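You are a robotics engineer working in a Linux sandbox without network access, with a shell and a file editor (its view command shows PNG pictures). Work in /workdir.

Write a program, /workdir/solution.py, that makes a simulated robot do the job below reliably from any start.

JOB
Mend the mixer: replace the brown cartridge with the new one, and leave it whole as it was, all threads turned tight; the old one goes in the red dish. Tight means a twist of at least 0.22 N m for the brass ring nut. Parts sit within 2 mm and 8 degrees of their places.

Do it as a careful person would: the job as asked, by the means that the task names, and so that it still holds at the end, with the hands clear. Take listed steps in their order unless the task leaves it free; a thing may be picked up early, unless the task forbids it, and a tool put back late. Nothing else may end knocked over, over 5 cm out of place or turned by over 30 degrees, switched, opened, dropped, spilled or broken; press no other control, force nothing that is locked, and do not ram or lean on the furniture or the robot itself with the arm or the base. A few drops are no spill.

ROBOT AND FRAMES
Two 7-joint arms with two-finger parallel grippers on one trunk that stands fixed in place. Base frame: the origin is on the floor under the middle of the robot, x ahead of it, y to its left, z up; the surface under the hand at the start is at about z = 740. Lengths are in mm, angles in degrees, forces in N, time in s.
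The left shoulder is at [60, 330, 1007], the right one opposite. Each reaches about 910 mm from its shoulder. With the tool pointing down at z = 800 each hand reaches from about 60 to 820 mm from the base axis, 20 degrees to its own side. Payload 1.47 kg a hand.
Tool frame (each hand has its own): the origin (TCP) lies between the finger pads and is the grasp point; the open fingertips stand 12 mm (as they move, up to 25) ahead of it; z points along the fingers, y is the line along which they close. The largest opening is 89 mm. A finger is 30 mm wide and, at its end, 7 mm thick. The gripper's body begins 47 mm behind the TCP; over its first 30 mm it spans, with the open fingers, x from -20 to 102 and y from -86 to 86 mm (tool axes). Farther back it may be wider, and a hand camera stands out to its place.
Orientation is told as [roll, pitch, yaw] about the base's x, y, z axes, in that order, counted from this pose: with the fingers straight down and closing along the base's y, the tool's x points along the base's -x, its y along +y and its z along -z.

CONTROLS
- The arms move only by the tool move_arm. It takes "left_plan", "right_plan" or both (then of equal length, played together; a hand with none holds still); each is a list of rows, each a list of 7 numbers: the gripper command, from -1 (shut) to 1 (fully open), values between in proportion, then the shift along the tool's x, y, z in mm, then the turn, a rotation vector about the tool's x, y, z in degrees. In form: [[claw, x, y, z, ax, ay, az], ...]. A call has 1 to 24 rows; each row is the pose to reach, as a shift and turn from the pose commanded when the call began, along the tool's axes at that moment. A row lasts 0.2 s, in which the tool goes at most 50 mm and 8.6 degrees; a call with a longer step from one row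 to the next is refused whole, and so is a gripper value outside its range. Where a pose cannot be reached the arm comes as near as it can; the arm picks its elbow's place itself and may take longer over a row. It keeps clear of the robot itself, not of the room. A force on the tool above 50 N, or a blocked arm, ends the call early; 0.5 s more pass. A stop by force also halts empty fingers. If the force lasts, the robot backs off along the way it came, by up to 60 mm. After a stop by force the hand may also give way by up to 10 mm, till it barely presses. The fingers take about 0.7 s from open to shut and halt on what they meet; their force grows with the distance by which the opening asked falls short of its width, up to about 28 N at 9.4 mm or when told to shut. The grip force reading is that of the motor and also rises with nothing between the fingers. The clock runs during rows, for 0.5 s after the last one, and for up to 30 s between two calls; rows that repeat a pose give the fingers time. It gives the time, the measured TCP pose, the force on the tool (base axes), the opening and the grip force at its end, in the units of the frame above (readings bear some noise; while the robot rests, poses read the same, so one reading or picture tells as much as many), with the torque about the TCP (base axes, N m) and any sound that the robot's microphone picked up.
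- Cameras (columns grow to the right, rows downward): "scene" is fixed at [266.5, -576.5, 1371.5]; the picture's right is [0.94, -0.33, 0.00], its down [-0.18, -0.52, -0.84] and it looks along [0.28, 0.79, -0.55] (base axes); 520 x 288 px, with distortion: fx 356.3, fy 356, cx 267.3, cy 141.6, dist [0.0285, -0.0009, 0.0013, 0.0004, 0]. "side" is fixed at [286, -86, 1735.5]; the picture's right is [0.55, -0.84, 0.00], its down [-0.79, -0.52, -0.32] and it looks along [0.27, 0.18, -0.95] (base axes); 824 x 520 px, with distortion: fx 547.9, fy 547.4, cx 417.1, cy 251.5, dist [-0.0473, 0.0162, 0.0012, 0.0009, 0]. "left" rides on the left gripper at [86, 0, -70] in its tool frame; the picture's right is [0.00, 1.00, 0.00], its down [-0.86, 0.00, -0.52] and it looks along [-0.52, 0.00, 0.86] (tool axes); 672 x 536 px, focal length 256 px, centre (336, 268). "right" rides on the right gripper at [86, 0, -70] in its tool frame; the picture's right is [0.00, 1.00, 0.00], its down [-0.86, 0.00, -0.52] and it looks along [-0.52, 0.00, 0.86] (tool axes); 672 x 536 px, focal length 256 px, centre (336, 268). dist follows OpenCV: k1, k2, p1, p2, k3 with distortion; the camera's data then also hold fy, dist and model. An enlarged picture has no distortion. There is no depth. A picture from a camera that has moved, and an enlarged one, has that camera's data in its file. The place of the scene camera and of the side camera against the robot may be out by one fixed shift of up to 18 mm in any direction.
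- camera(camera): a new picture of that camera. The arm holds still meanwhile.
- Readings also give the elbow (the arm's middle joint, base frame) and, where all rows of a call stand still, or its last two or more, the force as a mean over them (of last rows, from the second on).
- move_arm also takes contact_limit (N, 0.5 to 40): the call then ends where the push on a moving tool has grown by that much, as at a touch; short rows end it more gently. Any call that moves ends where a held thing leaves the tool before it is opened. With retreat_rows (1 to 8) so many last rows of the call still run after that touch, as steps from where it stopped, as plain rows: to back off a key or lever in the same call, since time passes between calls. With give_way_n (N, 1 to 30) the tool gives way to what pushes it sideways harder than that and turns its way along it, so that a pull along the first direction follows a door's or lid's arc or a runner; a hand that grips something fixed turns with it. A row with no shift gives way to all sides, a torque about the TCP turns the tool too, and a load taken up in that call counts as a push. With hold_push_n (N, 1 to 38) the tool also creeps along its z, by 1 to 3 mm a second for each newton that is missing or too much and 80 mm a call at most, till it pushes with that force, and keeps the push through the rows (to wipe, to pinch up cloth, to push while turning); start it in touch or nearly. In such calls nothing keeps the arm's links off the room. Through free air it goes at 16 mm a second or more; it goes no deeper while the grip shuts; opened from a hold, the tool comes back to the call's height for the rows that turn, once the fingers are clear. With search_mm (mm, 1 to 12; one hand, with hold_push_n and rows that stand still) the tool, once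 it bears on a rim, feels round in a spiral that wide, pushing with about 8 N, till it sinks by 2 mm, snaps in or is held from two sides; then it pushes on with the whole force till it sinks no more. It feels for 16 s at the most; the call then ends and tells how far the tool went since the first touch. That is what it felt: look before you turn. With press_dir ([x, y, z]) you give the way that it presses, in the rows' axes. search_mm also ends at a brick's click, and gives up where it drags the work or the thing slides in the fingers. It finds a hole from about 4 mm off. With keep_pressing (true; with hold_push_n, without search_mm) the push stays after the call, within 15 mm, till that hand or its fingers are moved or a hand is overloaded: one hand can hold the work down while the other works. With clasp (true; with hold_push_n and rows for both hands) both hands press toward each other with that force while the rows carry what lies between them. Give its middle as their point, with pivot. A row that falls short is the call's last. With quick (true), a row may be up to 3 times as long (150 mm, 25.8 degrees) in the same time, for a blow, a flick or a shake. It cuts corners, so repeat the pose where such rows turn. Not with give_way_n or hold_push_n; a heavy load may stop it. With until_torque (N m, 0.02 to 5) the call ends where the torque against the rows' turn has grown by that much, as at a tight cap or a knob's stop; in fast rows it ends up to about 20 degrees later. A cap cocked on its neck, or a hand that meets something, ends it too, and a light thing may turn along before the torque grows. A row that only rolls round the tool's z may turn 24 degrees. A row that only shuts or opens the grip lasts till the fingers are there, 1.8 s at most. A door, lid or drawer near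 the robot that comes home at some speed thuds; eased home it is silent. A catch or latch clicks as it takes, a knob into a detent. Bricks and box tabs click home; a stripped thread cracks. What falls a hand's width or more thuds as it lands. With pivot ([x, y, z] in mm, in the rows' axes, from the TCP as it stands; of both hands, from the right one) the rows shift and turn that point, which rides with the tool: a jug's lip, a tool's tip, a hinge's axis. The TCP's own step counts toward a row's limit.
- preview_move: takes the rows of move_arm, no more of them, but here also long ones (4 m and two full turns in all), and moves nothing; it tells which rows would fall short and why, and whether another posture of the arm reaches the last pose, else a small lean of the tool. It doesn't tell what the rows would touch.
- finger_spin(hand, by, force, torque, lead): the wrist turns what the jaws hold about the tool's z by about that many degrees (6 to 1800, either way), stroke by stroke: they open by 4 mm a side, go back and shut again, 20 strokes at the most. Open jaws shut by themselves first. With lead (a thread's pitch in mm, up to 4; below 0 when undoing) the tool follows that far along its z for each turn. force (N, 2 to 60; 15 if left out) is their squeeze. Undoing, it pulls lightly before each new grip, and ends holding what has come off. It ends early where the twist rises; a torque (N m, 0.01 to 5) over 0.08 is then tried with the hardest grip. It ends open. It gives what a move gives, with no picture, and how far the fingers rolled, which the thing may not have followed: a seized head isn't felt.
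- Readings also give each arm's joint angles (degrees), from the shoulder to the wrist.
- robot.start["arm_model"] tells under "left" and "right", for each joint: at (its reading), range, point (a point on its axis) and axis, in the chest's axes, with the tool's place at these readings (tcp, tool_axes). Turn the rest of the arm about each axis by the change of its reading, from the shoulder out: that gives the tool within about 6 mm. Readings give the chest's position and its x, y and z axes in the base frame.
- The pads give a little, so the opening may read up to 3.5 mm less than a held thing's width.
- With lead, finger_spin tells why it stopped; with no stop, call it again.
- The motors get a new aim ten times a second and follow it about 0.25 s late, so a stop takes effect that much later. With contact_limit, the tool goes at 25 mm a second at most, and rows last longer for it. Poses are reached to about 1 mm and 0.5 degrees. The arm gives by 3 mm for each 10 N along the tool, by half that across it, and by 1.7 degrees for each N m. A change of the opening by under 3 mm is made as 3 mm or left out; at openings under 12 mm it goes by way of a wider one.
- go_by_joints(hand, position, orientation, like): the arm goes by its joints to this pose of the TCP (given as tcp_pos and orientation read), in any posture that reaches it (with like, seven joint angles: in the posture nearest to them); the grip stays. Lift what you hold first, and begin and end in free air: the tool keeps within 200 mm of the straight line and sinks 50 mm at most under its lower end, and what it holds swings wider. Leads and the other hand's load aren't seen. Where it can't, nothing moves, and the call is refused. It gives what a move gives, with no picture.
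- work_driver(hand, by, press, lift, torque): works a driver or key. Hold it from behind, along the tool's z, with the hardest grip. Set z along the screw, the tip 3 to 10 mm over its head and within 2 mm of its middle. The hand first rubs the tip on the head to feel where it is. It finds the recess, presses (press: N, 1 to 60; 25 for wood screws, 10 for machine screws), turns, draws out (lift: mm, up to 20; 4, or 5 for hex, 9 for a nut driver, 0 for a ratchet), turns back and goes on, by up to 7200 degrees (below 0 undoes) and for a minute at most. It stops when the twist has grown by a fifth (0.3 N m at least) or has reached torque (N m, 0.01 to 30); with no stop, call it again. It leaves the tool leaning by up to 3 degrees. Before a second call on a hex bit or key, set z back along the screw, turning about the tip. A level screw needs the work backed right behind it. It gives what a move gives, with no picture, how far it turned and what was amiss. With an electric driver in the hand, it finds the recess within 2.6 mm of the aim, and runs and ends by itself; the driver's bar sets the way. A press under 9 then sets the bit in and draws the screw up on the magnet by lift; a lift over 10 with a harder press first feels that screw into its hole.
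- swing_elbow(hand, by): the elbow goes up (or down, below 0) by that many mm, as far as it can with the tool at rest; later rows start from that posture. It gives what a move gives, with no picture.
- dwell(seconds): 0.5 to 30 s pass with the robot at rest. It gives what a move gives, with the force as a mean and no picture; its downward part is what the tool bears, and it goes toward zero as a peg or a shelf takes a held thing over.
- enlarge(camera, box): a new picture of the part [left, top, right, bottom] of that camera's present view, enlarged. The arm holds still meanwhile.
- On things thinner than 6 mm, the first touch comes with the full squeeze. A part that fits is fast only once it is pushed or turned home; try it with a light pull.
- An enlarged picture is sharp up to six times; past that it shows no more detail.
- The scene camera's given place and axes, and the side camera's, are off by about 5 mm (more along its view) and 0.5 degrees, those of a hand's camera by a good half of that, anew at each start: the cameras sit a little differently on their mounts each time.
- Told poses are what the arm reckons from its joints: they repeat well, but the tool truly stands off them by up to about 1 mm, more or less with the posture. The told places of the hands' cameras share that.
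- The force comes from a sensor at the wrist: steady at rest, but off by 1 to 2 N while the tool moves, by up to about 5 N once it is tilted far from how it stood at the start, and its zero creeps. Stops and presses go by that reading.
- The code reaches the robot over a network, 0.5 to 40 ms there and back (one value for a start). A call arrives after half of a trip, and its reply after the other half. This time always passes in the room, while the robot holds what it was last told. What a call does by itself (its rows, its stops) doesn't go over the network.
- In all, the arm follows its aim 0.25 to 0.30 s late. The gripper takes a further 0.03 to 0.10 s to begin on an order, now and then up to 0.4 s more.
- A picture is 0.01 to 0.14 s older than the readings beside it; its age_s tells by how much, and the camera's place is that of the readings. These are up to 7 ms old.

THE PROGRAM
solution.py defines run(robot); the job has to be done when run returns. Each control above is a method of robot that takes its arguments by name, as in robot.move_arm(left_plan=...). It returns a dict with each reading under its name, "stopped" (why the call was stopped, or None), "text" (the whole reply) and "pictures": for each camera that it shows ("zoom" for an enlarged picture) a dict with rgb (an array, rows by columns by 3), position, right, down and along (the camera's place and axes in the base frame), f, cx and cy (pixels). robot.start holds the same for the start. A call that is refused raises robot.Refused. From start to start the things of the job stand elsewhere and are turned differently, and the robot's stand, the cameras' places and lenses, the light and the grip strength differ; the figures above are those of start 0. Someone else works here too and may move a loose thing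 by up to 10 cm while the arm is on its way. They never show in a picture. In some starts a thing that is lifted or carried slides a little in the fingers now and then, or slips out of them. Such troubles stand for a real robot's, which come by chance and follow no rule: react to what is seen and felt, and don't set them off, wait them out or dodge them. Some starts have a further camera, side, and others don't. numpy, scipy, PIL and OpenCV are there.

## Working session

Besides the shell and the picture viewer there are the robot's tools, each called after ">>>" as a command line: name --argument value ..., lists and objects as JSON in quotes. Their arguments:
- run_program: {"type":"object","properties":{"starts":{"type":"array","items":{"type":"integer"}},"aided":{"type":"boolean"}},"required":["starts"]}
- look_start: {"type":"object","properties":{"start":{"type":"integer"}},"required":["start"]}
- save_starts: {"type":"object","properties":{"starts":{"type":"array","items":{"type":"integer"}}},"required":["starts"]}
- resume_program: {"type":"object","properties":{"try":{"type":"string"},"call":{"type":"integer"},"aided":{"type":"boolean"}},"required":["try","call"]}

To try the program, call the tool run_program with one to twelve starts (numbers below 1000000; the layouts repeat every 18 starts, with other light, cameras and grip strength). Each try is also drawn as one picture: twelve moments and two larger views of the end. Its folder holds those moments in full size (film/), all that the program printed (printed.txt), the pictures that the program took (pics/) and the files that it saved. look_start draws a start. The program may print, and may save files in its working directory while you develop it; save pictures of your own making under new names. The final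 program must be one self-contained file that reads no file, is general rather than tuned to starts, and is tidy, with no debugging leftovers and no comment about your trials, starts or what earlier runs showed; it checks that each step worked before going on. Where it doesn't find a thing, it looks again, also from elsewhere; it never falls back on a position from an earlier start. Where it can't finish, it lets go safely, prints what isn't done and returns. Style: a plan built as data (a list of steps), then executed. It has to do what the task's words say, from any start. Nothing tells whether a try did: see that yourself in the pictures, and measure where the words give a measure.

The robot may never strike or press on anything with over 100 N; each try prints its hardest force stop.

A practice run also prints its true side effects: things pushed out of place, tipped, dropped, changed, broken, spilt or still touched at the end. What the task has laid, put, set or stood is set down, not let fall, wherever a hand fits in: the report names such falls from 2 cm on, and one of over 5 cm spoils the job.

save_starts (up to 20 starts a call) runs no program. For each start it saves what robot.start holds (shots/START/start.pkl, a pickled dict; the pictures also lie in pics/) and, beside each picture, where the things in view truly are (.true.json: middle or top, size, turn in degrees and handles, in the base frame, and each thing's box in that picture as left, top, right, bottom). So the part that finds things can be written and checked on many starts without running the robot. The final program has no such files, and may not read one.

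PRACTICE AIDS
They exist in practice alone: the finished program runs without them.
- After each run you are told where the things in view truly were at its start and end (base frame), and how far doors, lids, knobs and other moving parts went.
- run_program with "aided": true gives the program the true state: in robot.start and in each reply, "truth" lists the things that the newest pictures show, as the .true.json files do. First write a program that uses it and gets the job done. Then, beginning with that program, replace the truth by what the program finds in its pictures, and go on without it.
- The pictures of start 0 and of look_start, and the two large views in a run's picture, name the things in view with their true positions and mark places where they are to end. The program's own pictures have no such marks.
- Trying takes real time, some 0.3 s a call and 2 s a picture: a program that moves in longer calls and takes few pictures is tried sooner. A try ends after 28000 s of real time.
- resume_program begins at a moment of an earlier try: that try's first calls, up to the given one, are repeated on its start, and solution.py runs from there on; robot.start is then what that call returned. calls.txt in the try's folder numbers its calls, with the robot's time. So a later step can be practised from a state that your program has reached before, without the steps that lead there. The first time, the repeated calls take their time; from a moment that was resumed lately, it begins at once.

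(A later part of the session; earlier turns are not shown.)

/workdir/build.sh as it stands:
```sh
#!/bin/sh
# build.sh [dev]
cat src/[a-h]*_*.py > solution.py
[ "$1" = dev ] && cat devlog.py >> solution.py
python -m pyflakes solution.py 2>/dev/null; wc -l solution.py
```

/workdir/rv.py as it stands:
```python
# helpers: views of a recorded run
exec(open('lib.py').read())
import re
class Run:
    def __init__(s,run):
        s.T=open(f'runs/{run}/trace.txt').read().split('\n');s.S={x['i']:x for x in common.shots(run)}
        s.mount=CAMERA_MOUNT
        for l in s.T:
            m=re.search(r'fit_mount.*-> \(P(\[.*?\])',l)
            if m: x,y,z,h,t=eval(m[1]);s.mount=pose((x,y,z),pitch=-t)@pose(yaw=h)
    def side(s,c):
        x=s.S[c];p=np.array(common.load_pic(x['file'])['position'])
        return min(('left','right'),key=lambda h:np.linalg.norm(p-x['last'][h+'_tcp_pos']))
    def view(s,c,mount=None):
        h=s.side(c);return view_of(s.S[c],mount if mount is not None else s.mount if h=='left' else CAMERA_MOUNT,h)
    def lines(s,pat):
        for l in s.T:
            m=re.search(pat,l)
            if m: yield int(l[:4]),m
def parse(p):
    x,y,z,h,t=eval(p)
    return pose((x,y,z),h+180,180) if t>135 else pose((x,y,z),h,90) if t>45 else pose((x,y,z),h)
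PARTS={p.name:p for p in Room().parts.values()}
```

```bash
cd /workdir; cat src/g2_hand.py
```

```text
# ---------------------------------------------------------------- taking and setting down

def lying_grips(kind):
    """Widths and fingertip frames for a lying part: round its body, or clear of its foot so as to stand it up."""
    for lean, roll in itertools.product(span(57, 3), span(24, 6)):
        (cos, sin, _), (upright, aslant, _) = level(lean), level(abs(roll))
        for width, gap in ((kind.width, 3.5), (2 * kind.radius, 3.5), (2 * kind.radius, 10)):
            corner = (kind.radius - gap - (width / 2 + 12) * aslant) / upright
            depth = corner - 15 * abs(sin)
            middle = kind.lowest + 9 if width == kind.width else kind.bulk[0][4] / 2
            along = kind.lowest + 1 + 15 * cos if width == kind.width else middle - depth * sin / cos
            overlap = (middle - along) * sin + depth * cos
            if corner > 4 and overlap > -1 and (lean >= 0 or width > kind.width):
                for spin in (0, 180):
                    yield width, pose((0, 0, kind.radius), roll=roll) @ pose((along, 0, -depth), pitch=lean), spin


def standing_grips(kind, steepest, least=0):
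    for lean, spin in itertools.product(span(steepest, 4), kind.spins):
        height = max(kind.tips, kind.lowest + 15 * abs(math.sin(math.radians(lean))), least)
        yield kind.width, pose((0, 0, height), spin, lean), 180


def slanting_grips(kind):
    """Grips with one corner of the fingertips at the foot of a ring's wall, from which it can be tipped over."""
    for lean, spin, camera in itertools.product(range(33, 58, 3), kind.spins, (0, 180)):
        yield kind.width, pose((0, 0, kind.lowest + 1), spin, lean) @ pose((-15, 0, 0)), camera


def handle_grips(kind):
    """Grips along the handle of a lever that is upside down; a roll of the hand then turns it over."""
    for lean, along in itertools.product(range(66, 76, 3), (42, 52)):
        yield HANDLE_WIDTH, pose((-along, 0, kind.lowest + 1), 180, lean) @ pose((-15, 0, 0)), 0


def grasps(kind, frame, for_tap=False):
    """The ways to take a part: for each width between the jaws, the hand's poses over the part's footing."""
    if attitude(frame) == LYING:
        grips = lying_grips(kind)
    elif attitude(frame) == UPSIDE_DOWN:
        grips = itertools.chain(standing_grips(kind, 24), slanting_grips(kind),
                                handle_grips(kind) if kind is LEVER_KIND else ())
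    elif not for_tap:
        grips = standing_grips(kind, 44)
    elif kind is CARTRIDGE_KIND:
        grips = standing_grips(kind, 32)
    else:
        grips = standing_grips(kind, 24, RIM + 2.5 - frame[2, 3] if kind is NUT_KIND and frame[2, 3] > RIM - 20 else 0)
    found = {}
    for width, tips, spin in grips:
        found.setdefault(width, []).append(tips @ tool_pose((0, 0, fingertip(width)), spin))
    return {width: np.array(ways) for width, ways in found.items()}


@dataclass
class Move:
    cost: float
    arm: Arm
    width: float
    hold: np.ndarray
    target: np.ndarray
    spread: float = SPREAD


class Handler(Scout):
    """Takes parts and sets them down.  Targets are lists of (cost, pose of the part)."""

    def locate(self, part):
        """Search for the part if it is missing; one that was lost high up may be on the tap."""
        last = [] if part.last_place is None else [part.last_place]
        aloft = (any(place[2] > RIM - 45 for place in last)
                 and all(other.kind.seat < part.kind.seat for other in self.room.stack()))
        if part.pose is not None or aloft and self.fell_on_tap(part):
            return
        views = self.overviews(last + self.round_the_tap())
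        if self.look_round(part, itertools.islice(views, 3)):
            return
        if aloft and self.unperch(part):
            return self.locate(part)
        near = itertools.islice(self.overviews(last), 4)
        if not self.look_round(part, near, leaning=True) and not self.look_round(part, views):
            raise Trouble(f'the {part.name} is not to be seen')

    def unperch(self, part):
        """Feel whether a dropped part has stuck half way onto the tap; if so, take it off and set it down."""
        arm, kind = self.left, part.kind
        perch = raised(self.room.tap, kind.gate - 7)
        self.hover((0, 0, 83), 30)
        above, arm.width = arm.aim, 2 * kind.radius
        if not arm.touch(arm.upright((*perch[:2, 3], max(perch[2, 3], RIM) + 4 + fingertip(arm.width)), 30), 4, 4):
            arm.grip(arm.width - 12)
        if not arm.holds():
            arm.grip(MAX_OPENING)
            arm.line(above, 20)
            return False
        arm.grip(0)
        part.pose = perch
        self.lift(arm, part, RIM + kind.clear + 8 - perch[2, 3])
        self.set_aside(arm)
        return True

    def strain(self, arm, tools, leeway=0.0):
        """The arm's strain in these poses and a little above them."""
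        worst = np.maximum(arm.strain(tools, leeway), arm.strain(raised(tools, 50), leeway))
        return worst + 0.02 * arm.posture(tools)[1]

    def crowding(self, tools, part, width, at, spread=SPREAD):
        """How tight it is for the hand to take or leave the part; infinite where it does not fit."""
        points = carried(tools, hand_points(width, width + spread))
        gap = self.room.thing_gap(points, part, self.room.over_tap(at)).min(-1)
        fits = (gap >= -2) & (self.room.floor_gap(points).min(-1) >= 0)
        return np.where(fits, np.interp(gap, [-2, 3, 15], [40, 12, 0]) + SPREAD - spread, np.inf)

    def easiest(self, arm, part, width, starts, holds, costs, targets, leeway=0.0):
        """The move that brings the part from one of the hand's starts to a target with the least effort."""
        if not len(holds) or not targets:
            return None
        frames = np.array([frame for _, frame in targets])
        tools = (frames[None] @ inverse(holds)[:, None]).reshape(-1, 4, 4)
        costs = np.add.outer(costs, [cost for cost, _ in targets]).ravel() + self.strain(arm, tools, leeway)
        costs += 0.1 * np.abs(arm.winding(tools) - np.repeat(arm.winding(starts), len(frames)))
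        lowest = (tools[:, 2, :3] @ hand_corners(width).T).min(1) + tools[:, 2, 3] + leeway
        costs[lowest < np.tile(self.room.floor(frames[:, :3, 3]), len(holds))] = np.inf
        order, move = np.argsort(costs), None
        for batch in np.array_split(order[:2400], 60):
            if not len(batch) or costs[batch[0]] >= (move.cost if move else np.inf):
                break
            total = costs[batch] + self.crowding(raised(tools[batch], leeway), part, width, frames[0])
            if total.min() < (move.cost if move else np.inf):
                hold, target = divmod(batch[total.argmin()], len(frames))
                move = Move(total.min(), arm, width, holds[hold], frames[target])
        return move

    def choose(self, part, targets):
        """The easiest way to bring the part to a target in one go; only the left hand works on the tap."""
        room, moves = self.room, []
        on_tap = room.over_tap(part.pose) or any(room.over_tap(frame) for _, frame in targets)
        if on_tap and (attitude(part.pose) != STANDING or askew(part.pose)):
            return None
        choices = grasps(part.kind, part.pose, on_tap).items()
        for arm, (width, ways) in itertools.product(self.arms[:1 if on_tap else 2], choices):
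            tools = part.kind.bed(part.pose) @ ways
            tools = tools[np.isfinite(self.strain(arm, tools))]
            for spread in (SPREAD, NARROW_SPREAD):
                costs = self.strain(arm, tools) + self.crowding(tools, part, width, part.pose, spread)
                starts, costs = tools[np.isfinite(costs)], costs[np.isfinite(costs)] + 10 * (arm is self.right)
                move = self.easiest(arm, part, width, starts, inverse(starts) @ part.pose, costs, targets)
                if move:
                    moves.append(replace(move, spread=spread))
        return min(moves, key=lambda move: move.cost, default=None)

    def best_target(self, arm, targets):
        """The easiest move to a target for the part as it is held now."""
        return self.easiest(arm, arm.held, arm.width, arm.tool[None], arm.hold[None], [0], targets, leeway=3.5)

    def board_places(self):
        return apply(self.room.board, grid(span(75, 25), span(237.5, 25), [0]))

    def parking(self, part):
        """Targets on the board where the left hand can take the part again from straight above."""
        places = [place for place in self.board_places()
                  if np.isfinite(self.strain(self.left, self.left.upright(place + (0, 0, 65), 180)))]
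        if part.kind is LEVER_KIND:
            frames = [pose(place, yaw) for place in places for yaw in range(0, 360, 15)]
            return self.room.free_spots(part, frames)[:300]
        spots = self.room.free_spots(part, [pose(place) for place in places])[:16]
        return [(cost, frame @ pose(yaw=yaw)) for cost, frame in spots for yaw in range(0, 360, 20)]

    def as_held(self, arm):
        """Targets on the board for the held part, turned just as it is."""
        frame = arm.tool @ arm.hold
        frame = moved(frame, (*-frame[:2, 3], -apply(arm.tool, self.bulk(arm))[:, 2].min()))
        spots = self.room.free_spots(arm.held, [moved(frame, place) for place in self.board_places()])
        return [(cost + 200, spot) for cost, spot in spots]

    def turning_places(self, part, how):
        """Targets on the board, in this attitude, where the part can be taken so as to tip it up."""
        kind, room = part.kind, self.room
        if kind is LEVER_KIND and how == LYING:
            return [(cost, frame @ ON_RIM) for cost, frame in self.parking(part)]
        centred, pointed = kind.centred(how), how == LYING or kind is LEVER_KIND
        frames = [pose(place, yaw) @ centred for place in self.board_places()[::3]
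                  for yaw in (range(0, 360, 20) if pointed else [0])]
        frames = [frame for frame in frames if (room.floor(apply(frame, [(0, 0, -8), (0, 0, 38)])) == BOARD).all()]
        width, ways = min(grasps(kind, centred).items())
        ways = ways[(lean_of(ways) > 42) & (np.abs(ways[:, 2, 1]) < 0.01)]
        targets = []
        for cost, frame in room.free_spots(part, frames)[:150]:
            tools = kind.footing(frame) @ ways
            tools = tools[np.isfinite(self.strain(self.left, tools))]
            effort = self.strain(self.left, tools) + self.crowding(tools, part, width, frame)
            if np.isfinite(effort).any() and differ(frame, part.pose, 20, 15):
                targets.append((cost + effort.min(), frame))
        if attitude(part.pose) == LYING or kind is LEVER_KIND:
            return targets
        return [(cost, frame @ pose(yaw=spin)) for cost, frame in sorted(targets, key=lambda target: target[0])[:16]
                for spin in kind.spins]

    def stopovers(self, part):
        """What can be moved where to make the part easier to take: the part itself, or its neighbours."""
        yield part, self.parking(part)
        for how in range(LYING, attitude(part.pose) + 1):
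            yield part, self.turning_places(part, how)
        loose = [other for other in self.room.parts.values() if other is not part and other.pose is not None
                 and not self.room.over_tap(other.pose) and apart(other.pose, part.pose) < 130]
        for other in sorted(loose, key=lambda other: apart(other.pose, part.pose)):
            yield other, [place for place in self.parking(other) if apart(place[1], other.pose) > 40]

    def make_ready(self, part, targets):
        """Rearrange things until one move can bring the part to a target; gives that move."""
        for _ in range(8):
            self.locate(part)
            move = self.choose(part, targets(part))
            if move:
                return move
            for thing, places in self.stopovers(part):
                move = self.choose(thing, places)
                if move:
                    if self.pick(thing, move):
                        self.put(move.arm, lambda _: places)
                    self.locate(thing)
                    break
            else:
                self.shove(part)
        raise Trouble(f'the {part.name} cannot be brought into a good position')

    def shoves(self, part):
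        """Ways to push a part toward the open with one finger, as (merit, (arm, the hand's start and end)))."""
        room, kind, points = self.room, part.kind, hand_points(MAX_OPENING)
        body = apply(part.pose, part_points(replace(kind, bulk=kind.bulk[:1])))
        foot = np.r_[body.mean(0)[:2], kind.footing(part.pose)[2, 3]]
        steps = [surface for surface in room.surfaces() if surface.top > foot[2] + 6]
        for yaw in range(0, 360, 10):
            shifts = np.outer((0, 0.3, 0.6, 1), level(yaw, SHOVE))
            track = (apply(part.pose, part_points(kind)) + shifts[:, None]) * (1, 1, 0) + (0, 0, BOARD)
            gaps = np.min([room.thing_gap(track, part)] + [step.aside(track) + 10 for step in steps], axis=(0, 2))
            if gaps[-1] < gaps.max() or np.ptp(room.floor(foot + 1.4 * shifts)) > 0:
                continue
            finger = pose(foot + level(yaw, min((body - foot) @ level(yaw)) - 4) + (0, 0, 11), yaw)
            for arm, spin, aside, (pitch, roll) in itertools.product(self.arms, (90, -90), (-10, 0, 10), SHOVE_LEANS):
                start = (finger @ pose((0, aside, 0), 0, pitch, roll)
                         @ tool_pose((MAX_OPENING / 2, 0, fingertip(MAX_OPENING)), spin))
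                tools = np.array([start, moved(start, shifts[-1])])
                if np.isfinite(self.strain(arm, tools)).all():
                    clear = min(room.gaps(tools[:1], points)[0], room.gaps(tools[1:], points, part)[0], -1.5)
                    if clear > -3.5:
                        yield gaps[-1] + 5 * clear - 0.2 * (lean_of(start) + abs(aside)), (arm, tools)

    def shove(self, part):
        """Push a part out of a place where the jaws do not fit round it."""
        way = None if self.room.over_tap(part.pose) else best(self.shoves(part))[1]
        if way is None:
            raise Trouble(f'no hand can get at the {part.name}')
        (arm, (start, end)), thought, rise = way, part.pose, self.rise(part)
        self.travel(arm, raised(start, rise), MAX_OPENING)
        if self.confirm(arm, part) and not differ(thought, part.pose, 4, 9):
            arm.settle(moved(raised(start, rise), place_of(part.pose - thought)))
            if not arm.touch(raised(arm.aim, -rise), 4, 4):
                arm.touch(moved(arm.aim, place_of(end - start)), 6, 4)
            arm.line(raised(arm.aim, rise))
            part.pose = None

    def fetch(self, part, targets):
        """Take the part so that it can go to one of its targets; gives the arm that holds it."""
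        for _ in range(5):
            move = self.make_ready(part, targets)
            if self.pick(part, move):
                return move.arm
        raise Trouble(f'the {part.name} does not keep its place')

    def pick(self, part, move):
        """Take and lift the part; False if it turns out not to be where it was thought to be."""
        arm, kind, room = move.arm, part.kind, self.room
        on_tap, thought = room.over_tap(part.pose), part.pose
        rise = self.rise(part)

        def grasp():
            return part.pose @ inverse(move.hold)

        def as_thought():
            if on_tap or (arm.tool @ arm.mount)[2, 3] < kind.footing(thought)[2, 3] + LOWEST_VIEW:
                return True
            return self.confirm(arm, part) and not differ(thought, part.pose, 8, 9)

        if on_tap:
            self.inspect_tap()
        self.travel(arm, raised(grasp(), rise), move.width + move.spread)
        if not as_thought():
            return False
        arm.settle(raised(grasp(), rise), 1.2)
        if arm.touch(grasp(), 5, 5) or not as_thought():
            arm.line(raised(arm.aim, rise))
            return False
        arm.settle(grasp())
        self.take_hold(arm, part, move.width)
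        if on_tap and kind is NUT_KIND:
            self.unscrew(part)
        self.lift(arm, part, RIM + kind.clear + 8 - part.pose[2, 3] if on_tap else LIFT)
        return True

    def take_hold(self, arm, part, width):
        arm.width = width
        arm.grip(0)
        if not arm.holds():
            self.let_go(arm, part)
            if not self.room.over_tap(part.pose):
                part.pose = None
            raise Trouble(f'the jaws missed the {part.name}')

    def rise(self, part):
        """How far over its grasp the hand is clear of the part."""
        if self.room.over_tap(part.pose):
            return RIM + 58 - max(part.pose[2, 3] + part.kind.tips, RIM + 2.5)
        return 13 + 2 * part.kind.radius if attitude(part.pose) == LYING else 14 + part.kind.height - part.kind.tips

    def lift(self, arm, part, height):
        arm.model = part.kind.seen_as(part.pose)
        arm.held, arm.hold, part.pose = part, inverse(arm.tool) @ part.pose, None
        top = arm.within_reach(raised(arm.aim, height))
        for _ in range(4):
            stopped = arm.touch(top, part.kind.pull, 4)
            self.check_hold(arm)
            if not stopped:
                return self.look_in_hand(arm)
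        self.release(arm)
        raise Trouble(f'the {part.name} does not come free')

    def look_in_hand(self, arm):
        """See how the part sits in the fingers; tells whether it was seen."""
        expected = arm.tool @ arm.hold
        view = arm.look_closely(apply(expected, (0, 0, arm.model.height * 0.6)), 45)
        score, frame = find_in_hand(view, arm.model, expected)
        if score > LIKELY:
            arm.hold = inverse(arm.tool) @ frame
        return score > LIKELY

    def lower(self, arm, tool, enough):
        """Lower the held part until it bears; gives the height by which it stays over the tool pose."""
        for _ in range(6):
            before = arm.tool[2, 3]
            arm.touch(raised(arm.aim, tool[2, 3] - 11 - arm.aim[2, 3]), 3, 2.5)
            self.check_hold(arm)
            short = arm.tool[2, 3] - tool[2, 3]
            if short < enough or before - arm.tool[2, 3] < 0.7:
                break
        return short

    def let_go(self, arm, part):
        arm.grip(arm.width + SPREAD)
        arm.aim = arm.tool
        arm.line(arm.within_reach(raised(arm.aim, self.rise(part))), 20)

    def release(self, arm, frame=None):
        part, arm.held = arm.held, None
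        part.pose = arm.tool @ arm.hold if frame is None else frame
        self.let_go(arm, part)

    def put(self, arm, targets, watch=lambda arm: None):
        """Set the held part down at the easiest of its targets; watch looks at the place on arrival.

        A place where the part bears too soon is given up.  After two such, it is the part that hangs low.
        """
        part, refused, target = arm.held, [], None
        for _ in range(8):
            places = [place for place in targets(part) if all(apart(place[1], other) > 30 for other in refused)]
            near = [place for place in places if target is not None and not differ(place[1], target, 6, 10)]
            move = self.best_target(arm, near)
            if move:
                tool = move.target @ inverse(arm.hold)
                arm.line(raised(tool, LIFT))
                if -10.5 < self.lower(arm, tool, 4) < (4 if len(refused) < 2 else np.inf):
                    self.release(arm, self.room.settled(part.kind, move.target))
                    return self.confirm(arm, part)
                arm.line(raised(tool, LIFT), 10)
                refused.append(target)
                continue
            move = self.best_target(arm, places)
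            if not move:
                break
            target = move.target
            self.travel(arm, raised(target @ inverse(arm.hold), LIFT))
            self.look_in_hand(arm)
            watch(arm)
        raise Trouble(f'the {part.name} cannot be set down where it should go')

    def set_aside(self, arm):
        self.put(arm, lambda part: self.parking(part) + self.as_held(arm))

    def nut_grasp(self, nut, wrist):
        """The left hand on two opposite corners of the nut, with the wrist turned about that far."""
        tips = max(nut.pose[2, 3] + nut.kind.tips, RIM + 2.5)
        tool = self.left.upright((*nut.pose[:2, 3], tips + fingertip(nut.kind.width)), wrist)
        return moved(tool, turn=(0, 0, wrap(heading(nut.pose) - heading(tool), nut.kind.period)))

    def regrip_nut(self, nut, wrist):
        """Open, turn the wrist back and shut again; gives the twist that is read with open jaws."""
        arm, goal = self.left, self.nut_grasp(nut, wrist)
        start, end = arm.stance(arm.aim, arm.wrist), arm.stance(goal)
        arm.grip(nut.kind.width + 14)
        arm.roll(end[5] - start[5], goal[2, 3] - arm.aim[2, 3], 20)
        arm.line(goal)
        arm.settle(goal)
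        idle = arm.twist
        self.take_hold(arm, nut, nut.kind.width)
        return idle

    def turn_nut(self, nut, angle, step, **limits):
        """Turn the nut counter-clockwise, following its thread; tells why the turn stopped early, if it did."""
        arm, before = self.left, heading(self.left.tool)
        stopped = arm.roll(angle, THREAD_PITCH * angle / 360, step, **limits)
        turned = angle / 2 + wrap(heading(arm.tool) - before - angle / 2)
        height = np.clip(nut.pose[2, 3] + THREAD_PITCH * turned / 360, RIM + nut.kind.seat, RIM + nut.kind.rest)
        nut.pose = pose((*nut.pose[:2, 3], height), heading(nut.pose) + turned)
        return stopped

    def unscrew(self, nut):
        """Turn the nut, stroke by stroke, until it follows a light pull."""
        arm = self.left
        for _ in range(8):
            if nut.pose[2, 3] > RIM + nut.kind.rest - 1.5:
                low, before = arm.aim, arm.tool[2, 3]
                arm.line(raised(low, 3.5))
                if arm.tool[2, 3] - before > 2.1:
                    nut.pose = raised(nut.pose, arm.tool[2, 3] - before)
                    return
                arm.line(low)
            self.regrip_nut(nut, 30)
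            self.turn_nut(nut, 20, 5)
            self.turn_nut(nut, 280, 14)
        self.let_go(arm, nut)
        raise Trouble(f'the {nut.name} does not come off its thread')
```

```bash
cd /workdir; cat src/h_job.py; cat mkresume.py; cat dev_slip.py; cat devlog.py
```

```text
# ---------------------------------------------------------------- the job

TIGHT = 0.34              # N m, with a margin over what the job asks for
SNAP_FORCE = 30.0
GIVE = 0.22               # mm for each N by which a pressing hand yields sideways
PAST_STEM = 28.0          # at this opening the fingertips bear on the dome, either side of the stem
NUDGES = [(0, 0, 0), (0, 0, 0)] + [(*level(angle, radius)[:2], turn) for radius in (0.6, 1.2)
                                   for angle, turn in zip(range(0, 720, 120), (0, 2.5, -2.5) * 2)]


class Job(Handler):
    """The steps of the job.  Each can be run again after a mishap and then does what is left of it."""

    def seat(self, part):
        """The part's target on the tap; the lever goes the way that the stem is turned."""
        room = self.room
        along = room.parts['new'].pose if part.kind is LEVER_KIND else room.tap
        return [(0, pose(place_of(room.tap) + (0, 0, part.kind.rest), heading(along)))]

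    def dish_places(self, _):
        shifts = grid(span(10, 10), span(5, 5), [DISH_FLOOR - BOARD])
        return [(2 * math.hypot(*shift[:2]), self.room.dish @ pose(shift, yaw))
                for shift in shifts for yaw in range(0, 360, 10)]

    def stand_ready(self, part):
        self.make_ready(part, self.seat)

    def take_off(self, part):
        self.locate(part)
        if self.room.over_tap(part.pose):
            self.put(self.fetch(part, self.parking), self.parking)
            self.locate(part)

    def discard(self, part):
        for _ in range(3):
            self.locate(part)
            if not self.room.over_tap(part.pose):
                self.locate_dish()
                if not self.confirm(self.active, part):
                    continue
                if self.room.in_dish(part):
                    return
            self.put(self.fetch(part, self.dish_places), self.dish_places, self.see_dish)
        raise Trouble(f'the {part.name} is not in the dish')

    def fit(self, part):
        """Put the part on the tap, as far as it goes without force."""
        self.locate(part)
        if not self.room.over_tap(part.pose):
            view = self.inspect_tap()
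            if part.kind is LEVER_KIND:
                self.measure_stem(view)
            self.insert(self.fetch(part, self.seat))
        self.inspect_tap()

    def measure_stem(self, view):
        cartridge = self.room.parts['new']
        score, frame = find_seated(view, STEM, cartridge.pose, 90)
        if score > SURE and abs(wrap(heading(frame) - heading(self.room.tap))) < 6:
            cartridge.pose = frame

    def insert(self, arm):
        part, kind, room = arm.held, arm.held.kind, self.room
        seat = self.seat(part)[0][1]

        def over(height, nudge=(0, 0, 0)):
            return moved(seat, (*nudge[:2], height - kind.rest), (0, 0, nudge[2])) @ inverse(arm.hold)

        def check_fit(most_slide=np.inf):
            slide = apply(inverse(arm.hold), (0, 0, fingertip(arm.width)))[2] - kind.tips
            if slide > most_slide or not self.best_target(arm, [(0, seat)]):
                raise Trouble(f'the {part.name} has slid too far in the fingers')

        check_fit(most_slide=8)
        self.travel(arm, over(kind.clear + 8))
        self.look_in_hand(arm)
        check_fit()
        score, block = find_flat(arm.look(), BLOCK, room.tap, 100, 15)
        if score > 0.65 and apart(block, room.tap) > 4:
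            raise Trouble('the tap has been moved')
        arm.settle(over(kind.clear + 8), 1.2)
        blocked = arm.touch(over(kind.gate), 5, 4)
        for nudge in [] if blocked else NUDGES:
            self.check_hold(arm)
            arm.line(over(kind.gate, nudge))
            arm.settle(over(kind.gate, nudge), 0.5)
            short = self.lower(arm, over(kind.rest), 2.2)
            if short < -8:
                break
            if short < 2.2:
                return self.release(arm, seat)
            arm.touch(raised(arm.aim, over(kind.gate)[2, 3] - arm.aim[2, 3]), kind.pull, 3)
            self.look_in_hand(arm)
        self.check_hold(arm)
        part.pose = arm.tool @ arm.hold
        self.lift(arm, part, RIM + kind.clear + 8 - part.pose[2, 3])
        raise Trouble(f'the {part.name} does not go onto the tap')

    def screw_on(self, nut):
        self.fit(nut)
        arm, start = self.left, self.nut_grasp(nut, 330)
        self.travel(arm, arm.within_reach(raised(start, self.rise(nut))), nut.kind.width + SPREAD)
        tight = not arm.touch(start, 5, 5) and any(self.tighten(nut) for _ in range(7))
        self.let_go(arm, nut)
        self.inspect_tap()
        if not tight or nut.pose[2, 3] > RIM + nut.kind.seat + 2.5:
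            self.take_off(nut)
            raise Trouble(f'the {nut.name} did not run down its thread')

    def tighten(self, nut):
        """One stroke of the wrist, slow once the nut begins to bear; tells whether it is tight."""
        arm = self.left
        idle = self.regrip_nut(nut, 330)
        creeping, twists = 0, [0.0] * 8
        while (left := arm.posture(arm.aim)[1] - 25) > 2:
            if creeping or max(twists[-3:]) > 0.14:
                creeping = max(creeping - 1, 0)
                self.turn_nut(nut, -1.5, 1.5)
            elif self.turn_nut(nut, -min(left, 105), 4.5, until_torque=0.12):
                creeping = 12
            twists.append(arm.twist - idle)
            if np.mean(twists[-3:]) > TIGHT or np.mean(twists[-8:]) > TIGHT - 0.06:
                return True
        return False

    def snap_on(self, part):
        """Put a cover on and press it home with the fingertips."""
        self.fit(part)
        arm = self.left
        arm.grip(PAST_STEM if part.kind is DOME_KIND else 0)
        home = RIM + part.kind.seat + part.kind.height + fingertip(arm.opening)
        above = moved(arm.aim, (*(part.pose - arm.tool)[:2, 3], 0))
        arm.line(above)
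        idle, arm.heard = arm.force, ''
        arm.touch(raised(above, home - 4 - above[2, 3]), 3, 2.5)
        for _ in range(14):
            *sideways, push = arm.force - idle
            if 'snap' in arm.heard or push > SNAP_FORCE:
                break
            arm.line(moved(arm.aim, (*np.clip(GIVE * np.array(sideways), -1, 1), -2.5)))
        pressed = 'snap' in arm.heard or push > SNAP_FORCE and arm.tool[2, 3] < home + 1.5
        arm.line(above, 10)
        part.pose = raised(part.pose, RIM + part.kind.seat - part.pose[2, 3])
        self.inspect_tap()
        if not pressed or arm.heard.rfind('pop') > arm.heard.rfind('snap'):
            self.take_off(part)
            raise Trouble(f'the {part.name} did not snap home')

    def free_hands(self):
        """Set down whatever a hand still holds."""
        for arm in self.arms:
            if arm.held:
                self.set_aside(arm)

    def withdraw(self):
        for arm in self.arms:
            self.travel(arm, arm.rest, MAX_OPENING)

    def carry_out(self, step):
        """Run a step until it works; gives what went wrong last if it never does."""
        for _ in range(step.tries):
            try:
                self.free_hands()
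                step.action(self, *(self.room.parts[key] for key in step.parts))
                return None
            except (Trouble, self.robot.Refused) as trouble:
                print(f'{step.words}: {trouble}')
                reason = trouble
        return reason


@dataclass
class Step:
    words: str
    action: callable
    parts: tuple = ()
    tries: int = 6


PLAN = [
    Step('find the work board', Job.find_work, tries=2),
    Step('find the tap', Job.sight_tap, tries=2),
    Step('measure how the left camera sits', Job.calibrate, tries=3),
    Step('find the red dish', Job.locate_dish, tries=2),
    Step('stand the new cartridge ready', Job.stand_ready, ('new',)),
    Step('pull off the lever', Job.take_off, ('lever',)),
    Step('pull off the dome', Job.take_off, ('dome',)),
    Step('unscrew the ring nut', Job.take_off, ('nut',)),
    Step('put the old cartridge in the dish', Job.discard, ('old',)),
    Step('set the new cartridge in', Job.fit, ('new',)),
    Step('screw the ring nut tight', Job.screw_on, ('nut',)),
    Step('snap the dome on', Job.snap_on, ('dome',)),
    Step('snap the lever on', Job.snap_on, ('lever',)),
    Step('see that the old cartridge is in the dish', Job.discard, ('old',)),
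]
LAST_STEP = Step('take the hands away', Job.withdraw, tries=3)


def run(robot):
    job = Job(robot)
    for number, step in enumerate(PLAN):
        if job.carry_out(step):
            print('Not done: ' + '; '.join(step.words for step in PLAN[number:]) + '.')
            break
    else:
        print('The mixer is mended and the old cartridge is in the dish.')
    job.carry_out(LAST_STEP)
# mkresume.py RUN STEP "name=pose(...)" ... : dev build that carries on with a recorded room
import sys,re,os
run,step=sys.argv[1:3];T=open(f'runs/{run}/trace.txt').read()
last=lambda p:re.findall(p,T)[-1]
mount=eval(last(r'fit_mount.*-> \(P(\[.*?\])'));tap=eval(last(r'find_on_tap.*-> \(0\.[6-9]\d, P(\[.*?\])'));dish=eval(last(r'find_dish.*-> \(0\.[6-9]\d, P(\[.*?\])'));board=eval(last(r'find_board.*-> \(0\.[6-9]\d, P(\[.*?\])'))
os.system('./build.sh dev')
extra=''.join(f"    R.parts['{a.split('=',1)[0]}'].pose = {a.split('=',1)[1]}\n" for a in sys.argv[3:] if '=' in a)
open('solution.py','a').write(f'''
def _run(robot):
    robot.start = dict(robot.start, pictures={{s: robot.camera(camera=s)['pictures'][s] for s in ('left', 'right')}})
    job = Job(robot); R = job.room
    job.left.mount = pose({mount[:3]}, pitch=-{mount[4]}) @ pose(yaw={mount[3]})
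    R.tap = pose(({tap[0]}, {tap[1]}, RIM), 180); R.dish = pose({dish[:3]}, {dish[3]}); R.board = pose({board[:3]}, {board[3]})
    on = lambda k: raised(R.tap, R.parts[k].kind.seat)
{extra}    job.withdraw()
    for step in PLAN[{step}:]:
        step.tries = 2
        if job.carry_out(step): break
    job.carry_out(LAST_STEP)
''')

_slips = {}
_play = Arm.play
def _slip_play(arm, poses, **limits):
    if 'rng' not in _slips: _slips['rng'] = np.random.default_rng(int(abs(np.sum(arm.robot.start['pictures']['left']['rgb'][::7, ::7], dtype=np.int64))))
    rng = _slips['rng']
    if not arm.held or limits or len(poses) < 8 or _slips.get(arm.held.name, 0) >= 1 or rng.random() > 0.6:
        return _play(arm, poses, **limits)
    _slips[arm.held.name] = 1
    k = int(rng.integers(0, len(poses) - 3))
    if k > 8:
        if _play(arm, poses[:k - 8]): return 'stopped'
        poses, k = poses[k - 8:], 8
    rows = []
    for i, change in enumerate(inverse(arm.aim) @ np.array(poses[:k + 3])):
        rows.append([arm.claw if i < k else min(1, 2 * (arm.width + 16) / MAX_OPENING - 1), *place_of(change).round(3).tolist(), *Rotation.from_matrix(change[:3, :3]).as_rotvec(degrees=True).round(3).tolist()])
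    _note('DROP %s at %s' % (arm.held.name, _fmt(poses[k] @ arm.hold)))
    arm.reading = arm.robot.move_arm(**{arm.side + '_plan': rows})
    arm.aim = arm.tool
    return 'slip'
Arm.play = _slip_play

import pickle as _pickle, time as _time
_T = []
_S = {'depth': 0, 'spy': None}
def _note(text):
    spy = _S['spy']
    _T.append('%4d %6.1f %s%s' % (len(spy.log) - 1, spy.t, '  ' * _S['depth'], text))
def _fmt(x):
    if isinstance(x, np.ndarray) and x.shape == (4, 4):
        if -0.9999 < x[2, 2] < -0.3 or x[2, 2] < -0.3 and x[2, 3] > 775: return 'T' + str(np.round(x[:3, 3], 1).tolist() + np.round(tool_angles(x), 1).tolist())
        return 'P' + str(np.round(x[:3, 3], 1).tolist() + [round(axis_heading(x) if attitude(x) == LYING else heading(x), 1), round(tilt(x), 1)])
    if isinstance(x, np.ndarray): return str(np.round(x, 1).tolist()) if x.size < 7 else 'arr'
    if isinstance(x, (float, np.floating)): return '%.2f' % x
    if isinstance(x, Part): return x.name
    if isinstance(x, Arm): return x.side
    if isinstance(x, Step): return x.words
    if isinstance(x, Move): return 'Move(%.0f %s hold %s -> %s)' % (x.cost, x.arm.side, _fmt(inverse(x.hold)), _fmt(x.target))
    if isinstance(x, tuple): return '(' + ', '.join(map(_fmt, x)) + ')'
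    if isinstance(x, list): return 'list%d' % len(x)
    if isinstance(x, Shape): return next((k for k, v in globals().items() if v is x), 'shape')
    if isinstance(x, (int, str, bool, np.bool_)) or x is None: return str(x)[:60]
    return ''
def _wrap(fn, name, enter):
    def call(*a, **k):
        head = name + '(' + ', '.join(filter(None, map(_fmt, a))) + ')'
        t0 = _time.process_time()
        if enter: _note(head); _S['depth'] += 1
        try: out = fn(*a, **k)
        except Exception as e:
            _S['depth'] -= enter; _note('!! %s: %r' % (name, e)); raise
        _S['depth'] -= enter
        dt = _time.process_time() - t0
        extra = ''
        if name == 'look_in_hand': extra = ' hold ' + _fmt(inverse(a[1].hold))
        if name in ('settle', 'touch', 'grip', 'lower', 'turn_nut', 'travel', 'regrip_nut'):
            arm = a[0] if isinstance(a[0], Arm) else a[1] if isinstance(a[1], Arm) else a[0].left
            extra = ' at %s w %.1f F %s tw %.2f %s' % (_fmt(arm.tool), arm.opening, arm.reading[arm.side + '_ft_force'], arm.twist, arm.heard)
        if not enter or out is not None or extra: _note((head if not enter else '= ' + name) + ' -> ' + _fmt(out) + extra + (' cpu %.1f' % dt if dt > 2 and not enter else ''))
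        return out
    return call
for _n in 'find_board find_dish find_flat find_part find_on_tap find_in_hand candidates fit_mount'.split():
    globals()[_n] = _wrap(globals()[_n], _n, 0)
for _c, _enter, _names in ((Job, 1, 'carry_out unperch unwind shove pick put insert unscrew locate inspect_tap lift release'),
                           (Job, 0, 'choose travel look_in_hand lower turn_nut regrip_nut parking turning_places'), (Arm, 0, 'settle touch grip')):
    for _n in _names.split(): setattr(_c, _n, _wrap(getattr(_c, _n), _n, _enter))
class _Spy:
    def __init__(s, robot):
        s._r = robot; s.start = robot.start; s.Refused = robot.Refused; s.log = [('start', {}, s._strip(robot.start))]; s.t = 0
    def _strip(s, rep):
        o = dict(rep)
        o['pictures'] = {c: {k: v for k, v in p.items() if k != 'rgb'} for c, p in rep.get('pictures', {}).items()}
        return o
    def __getattr__(s, name):
        fn = getattr(s._r, name)
        def call(**kw):
            rep = fn(**kw)
            s.log.append((name, kw, s._strip(rep))); s.t = rep.get('t', s.t)
            if rep.get('heard'): _note('HEARD ' + str(rep['heard']))
            if rep.get('stopped') and 'as much as was asked' not in rep['stopped']: _note('STOP ' + rep['stopped'][:110])
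            return rep
        return call
_run = run
def run(robot):
    spy = _S['spy'] = _Spy(robot); _T.clear()
    try:
        _run(spy)
    finally:
        _pickle.dump(spy.log, open('log.pkl', 'wb'))
        open('trace.txt', 'w').write('\n'.join(_T) + '\n')
```

```bash
cd /workdir; grep -n "DROP\|carry_out" runs/029_start12/trace.txt | head -40; awk '$1>=280 && $1<=300' runs/029_start12/trace.txt | cut -c1-220; cat t45.py
```

```text
1:   0    0.0 carry_out(find the work board)
6:   2    8.9 carry_out(find the tap)
13:   8   29.4 carry_out(measure how the left camera sits)
26:  20   63.0 carry_out(find the red dish)
30:  22   69.5 carry_out(stand the new cartridge ready)
66:  43  110.6 carry_out(pull off the lever)
92:  54  134.9     DROP lever at P[661.6, 129.6, 929.0, 179.9, 0.3]
116:  73  163.6 carry_out(pull off the dome)
152:  88  191.6 carry_out(unscrew the ring nut)
201: 141  277.6     DROP ring nut at P[582.3, 238.4, 927.8, -60.0, 0.0]
225: 162  312.8 carry_out(put the old cartridge in the dish)
249: 170  328.2     DROP old cartridge at P[628.2, -10.0, 890.5, -179.5, 0.4]
390: 278  616.7 carry_out(set the new cartridge in)
414: 291  635.9     DROP new cartridge at P[592.5, 65.0, 892.0, 180.0, 0.2]
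1193: 994 1768.0 = carry_out -> 
1194: 994 1768.0 carry_out(take the hands away)
 280  620.7     find_flat(BLOCK, P[626.8, -10.3, 857.0, -179.7, 0.0], 12, 6) -> (0.91, P[626.7, -10.5, 857.0, -179.7, 0.0])
 281  620.7     find_on_tap(None, P[626.7, -10.5, 857.0, -179.7, 0.0]) -> (0.91, P[626.5, -10.1, 857.0, -179.7, 0.0])
 281  620.7   = inspect_tap -> 
 281  620.7   locate(new cartridge)
 281  620.7   choose(new cartridge, list1) -> Move(8 left hold P[-0.0, 0.0, 66.4, 105.0, 180.0] -> P[626.5, -10.1, 819.0, -179.7, 0.0])
 281  620.7   pick(new cartridge, Move(8 left hold P[-0.0, 0.0, 66.4, 105.0, 180.0] -> P[626.5, -10.1, 819.0, -179.7, 0.0]))
 282  626.4     travel(left, T[558.3, 139.3, 864.3, 104.8, 0.0, 0.0], 46.00) -> None at T[557.9, 138.6, 863.3, 104.6, 0.1, -0.2] w 45.8 F [0.0, -1.1, 0.0] tw 0.01 poppop
 283  626.4     find_part(new cartridge, P[558.3, 139.3, 748.9, 179.8, 0.0]) -> (0.81, P[558.2, 138.9, 748.8, 179.3, 0.0])
 283  626.4     settle(left, T[558.2, 138.9, 864.2, 104.3, 0.0, 0.0], 1.20) -> None at T[557.9, 138.6, 863.3, 104.6, 0.1, -0.2] w 45.8 F [0.0, -1.1, 0.0] tw 0.01 poppop
 284  629.4     touch(left, T[558.2, 138.9, 815.2, 104.3, 0.0, 0.0], 5, 5) -> False at T[558.1, 138.3, 814.8, 104.1, 0.0, -0.1] w 45.8 F [0.2, -0.9, -0.2] tw 0.01 poppop
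 285  629.4     find_part(new cartridge, P[558.2, 138.9, 748.8, 179.3, 0.0]) -> (0.80, P[558.3, 139.0, 748.6, -179.7, 0.0])
 288  632.2     settle(left, T[558.3, 139.0, 815.0, 105.3, 0.0, 0.0]) -> None at T[558.1, 138.5, 814.6, 105.3, -0.1, 0.0] w 45.8 F [0.2, -1.1, 0.0] tw -0.01 poppop
 289  633.6     grip(left, 0) -> None at T[558.1, 138.5, 814.6, 105.3, -0.1, 0.1] w 23.4 F [-0.2, -0.7, 0.2] tw 0.01 poppop
 289  633.6     lift(left, new cartridge, 35.00)
 290  635.9       touch(left, T[558.3, 139.0, 850.0, 105.3, 0.0, 0.0], 9, 4) -> False at T[558.0, 139.2, 850.0, 105.3, -0.1, 0.0] w 23.4 F [-0.1, -1.0, -0.5] tw 0.01 poppop
 291  635.9       find_in_hand(P[558.4, 139.8, 784.0, -179.7, 0.1]) -> (0.80, P[558.1, 140.3, 783.8, 179.7, 0.5])
 291  635.9       look_in_hand(left) -> True hold P[-0.2, 0.6, 66.2, 105.6, 179.6]
 291  635.9     = lift -> True
 291  635.9   = pick -> True
 291  635.9   insert(left)
 291  635.9     DROP new cartridge at P[592.5, 65.0, 892.0, 180.0, 0.2]
 292  640.0     HEARD thud
 293  641.4     grip(left, 0) -> None at T[603.8, 39.3, 957.2, 105.8, 0.0, 0.5] w 0.0 F [0.2, -0.8, 0.0] tw 0.01 poppop
 294  642.8     grip(left, 24) -> None at T[603.8, 39.3, 957.2, 105.9, 0.0, 0.5] w 24.1 F [0.2, -0.8, 0.0] tw 0.00 poppop
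 294  642.8     !! travel: Trouble('the new cartridge slipped out of the fingers')
 294  642.8   !! insert: Trouble('the new cartridge slipped out of the fingers')
 294  642.8   locate(new cartridge)
 294  642.8     inspect_tap()
 295  647.3       travel(left, T[626.5, -10.1, 940.0, -6.0, 0.0, 0.0], 89.00) -> None at T[626.8, -10.3, 939.0, -6.0, 0.1, -0.1] w 88.9 F [0.1, -1.2, 0.0] tw 0.00 poppop
 296  647.3       find_flat(BLOCK, P[626.5, -10.1, 857.0, -179.7, 0.0], 12, 6) -> (0.84, P[626.7, -10.2, 857.0, -179.8, 0.0])
 297  647.3       find_on_tap(new cartridge, P[626.7, -10.2, 857.0, -179.8, 0.0]) -> (0.00, P[619.2, -5.2, 819.0, -162.2, 0.0])
 298  649.2       travel(left, T[626.7, -10.2, 940.0, -6.0, 0.0, 0.0], 89.00) -> None at T[626.9, -10.4, 939.4, -5.9, -0.0, -0.2] w 88.9 F [0.1, -1.1, 0.1] tw 0.00 poppop
 299  649.2       find_flat(BLOCK, P[626.7, -10.2, 857.0, -179.8, 0.0], 12, 6) -> (0.83, P[626.8, -10.5, 857.0, -179.7, 0.0])
 300  649.2       find_on_tap(new cartridge, P[626.8, -10.5, 857.0, -179.7, 0.0]) -> (0.00, P[619.8, -2.9, 819.0, -160.4, 0.0])
exec(open('rv.py').read())
def vjson(f,opening=46):
    p=common.load_pic(f);C=np.eye(4);C[:3,0]=p['right'];C[:3,1]=p['down'];C[:3,2]=p['along'];C[:3,3]=p['position']
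    return View(p,C@inverse(CAMERA_MOUNT),CAMERA_MOUNT,opening)
if __name__=='__main__':
  part=PARTS['new cartridge'];g=pose((755,-84,740),21);ims=[]
  for n in (36,42,44,48,52,54,57,60,63,65,69,71,75,78,81,83,90):
    v=vjson(f'runs/030_start86/pics/{n:03d}_zoom.png',89 if n==36 else 46)
    s,f=find_part(v,part,g);print(n,round(s,2),place_of(f),round(heading(f),1))
    ims.append(draw(v,[(CARTRIDGE,f)])[::1,::1])
  mont([cv2.resize(i,None,fx=.6,fy=.6) for i in ims[:12]],4,'v/a.png')
```

```bash
cd /workdir; timeout 500 python t45.py 2>&1 | tail -40
```

```text
36 0.8 [755.   -86.73 739.81] 21.0
42 0.52 [754.64 -83.77 739.79] 20.9
44 0.52 [754.78 -83.86 739.73] 20.9
48 0.4 [754.86 -83.82 739.63] 20.5
52 0.55 [754.6  -83.64 739.77] 21.9
54 0.52 [754.41 -83.79 739.76] 21.3
57 0.42 [755.09 -83.87 739.59] 20.6
60 0.57 [754.76 -83.6  739.74] 21.7
63 0.54 [754.54 -83.76 739.73] 21.0
65 0.4 [755.11 -83.77 739.65] 20.4
69 0.55 [754.7  -83.65 739.77] 21.2
71 0.49 [754.12 -83.97 739.79] 21.3
75 0.42 [755.52 -83.78 739.6 ] 20.4
78 0.56 [754.77 -83.73 739.76] 21.9
81 0.54 [754.66 -83.87 739.72] 20.7
83 0.42 [754.97 -83.74 739.56] 20.7
90 0.25 [759.82 -83.82 740.06] 10.6
```

```bash
cd /workdir; grep -n "release\|find_part(\(lever\|dome\|ring nut\|old cartridge\)" runs/029_start12/trace.txt | awk -F: '$1<392' | grep -- "-> (0\.[6-9]" | cut -c1-200 | tail -20
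```

```text
115:  73  163.6     find_part(lever, P[664.7, 103.7, 749.0, -179.7, 0.0]) -> (0.83, P[662.6, 103.9, 749.1, -176.0, 0.0])
149:  88  191.6     find_part(dome, P[682.3, 213.4, 749.0, 180.0, 0.0]) -> (0.91, P[683.0, 212.4, 748.8, 180.0, 0.0])
224: 162  312.8     find_part(ring nut, P[581.6, 236.9, 749.0, -179.7, 0.0]) -> (0.95, P[581.7, 238.3, 748.9, -171.2, 0.0])
344: 247  551.2         find_part(old cartridge, P[582.3, -111.6, 749.0, -100.0, 0.0]) -> (0.82, P[586.3, -107.1, 749.0, -106.5, 0.0])
352: 250  556.6   find_part(old cartridge, P[586.3, -107.1, 749.0, -106.5, 0.0]) -> (0.80, P[585.9, -106.8, 749.1, -103.6, 0.0])
358: 255  575.8     find_part(old cartridge, P[585.9, -106.8, 749.1, -103.6, 0.0]) -> (0.78, P[586.2, -107.3, 748.9, -107.7, 0.0])
361: 258  579.6     find_part(old cartridge, P[586.2, -107.3, 748.9, -107.7, 0.0]) -> (0.77, P[586.2, -107.4, 748.7, -107.6, 0.0])
380: 269  595.9     find_part(old cartridge, P[574.2, -223.6, 753.0, -109.9, 0.0]) -> (0.70, P[574.9, -223.9, 752.8, -110.9, 0.0])
389: 278  616.7   find_part(old cartridge, P[574.9, -223.9, 752.8, -110.9, 0.0]) -> (0.78, P[575.0, -223.5, 752.8, -109.2, 0.0])
```

```bash
cd /workdir; python mkresume.py 029_start12 9 "lever=pose((662.6,103.9,749),-176)" "dome=pose((683,212.4,749),180)" "nut=pose((581.7,238.3,749),-171.2)" "old=pose((575,-223.5,753),-109.2)" && sed -i "s/^    job.withdraw()$/    R.parts['new'].last_place = np.array([603.8, 39.3, 890.0]); job.withdraw()/" solution.py && tail -18 solution.py
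```

```text
1998 solution.py
        _pickle.dump(spy.log, open('log.pkl', 'wb'))
        open('trace.txt', 'w').write('\n'.join(_T) + '\n')

def _run(robot):
    robot.start = dict(robot.start, pictures={s: robot.camera(camera=s)['pictures'][s] for s in ('left', 'right')})
    job = Job(robot); R = job.room
    job.left.mount = pose([87.4, 0.8, -74.9], pitch=-31.3) @ pose(yaw=89.8)
    R.tap = pose((626.5, -10.1, RIM), 180); R.dish = pose([573.2, -220.8, 749.0], 0.6); R.board = pose([607.3, -11.6, 749.0], -180.0)
    on = lambda k: raised(R.tap, R.parts[k].kind.seat)
    R.parts['lever'].pose = pose((662.6,103.9,749),-176)
    R.parts['dome'].pose = pose((683,212.4,749),180)
    R.parts['nut'].pose = pose((581.7,238.3,749),-171.2)
    R.parts['old'].pose = pose((575,-223.5,753),-109.2)
    R.parts['new'].last_place = np.array([603.8, 39.3, 890.0]); job.withdraw()
    for step in PLAN[9:]:
        step.tries = 2
        if job.carry_out(step): break
    job.carry_out(LAST_STEP)
```

>>> resume_program --try "029_start12" --call 294

```text
start 12: the program ran to its end; ended at 1118 s after 281 calls; force stops 0; side effects: mixer cartridge was dropped, not set down; mixer nut was dropped, not set down; mixer lever was dropped, not set down; picture: runs/032_start12/film.png
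truly, at the start (base frame, mm): new cartridge middle [690.0, -114.0, 787.0], turned -99.0 degrees; chrome dome cover middle [627.0, -10.0, 867.0], turned -90.0 degrees; chrome mixer lever middle [596.0, -10.0, 891.0], turned -90.0 degrees; red dish top [575.0, -222.0, 753.0], turned -90.0 degrees; mixer tap body middle [603.0, -10.0, 803.0], turned -90.0 degrees; blue work board middle [605.0, -10.0, 744.0], turned -90.0 degrees
truly, at the end (base frame, mm): new cartridge middle [627.0, -11.0, 857.0], turned -91.0 degrees; chrome dome cover middle [628.0, -10.0, 867.0], turned -90.0 degrees; chrome mixer lever middle [597.0, -10.0, 891.0], turned -90.0 degrees; brown cartridge middle [575.0, -225.0, 791.0], turned -20.0 degrees; red dish top [575.0, -222.0, 753.0], turned -90.0 degrees; red dish middle [575.0, -222.0, 760.0], turned -90.0 degrees
```

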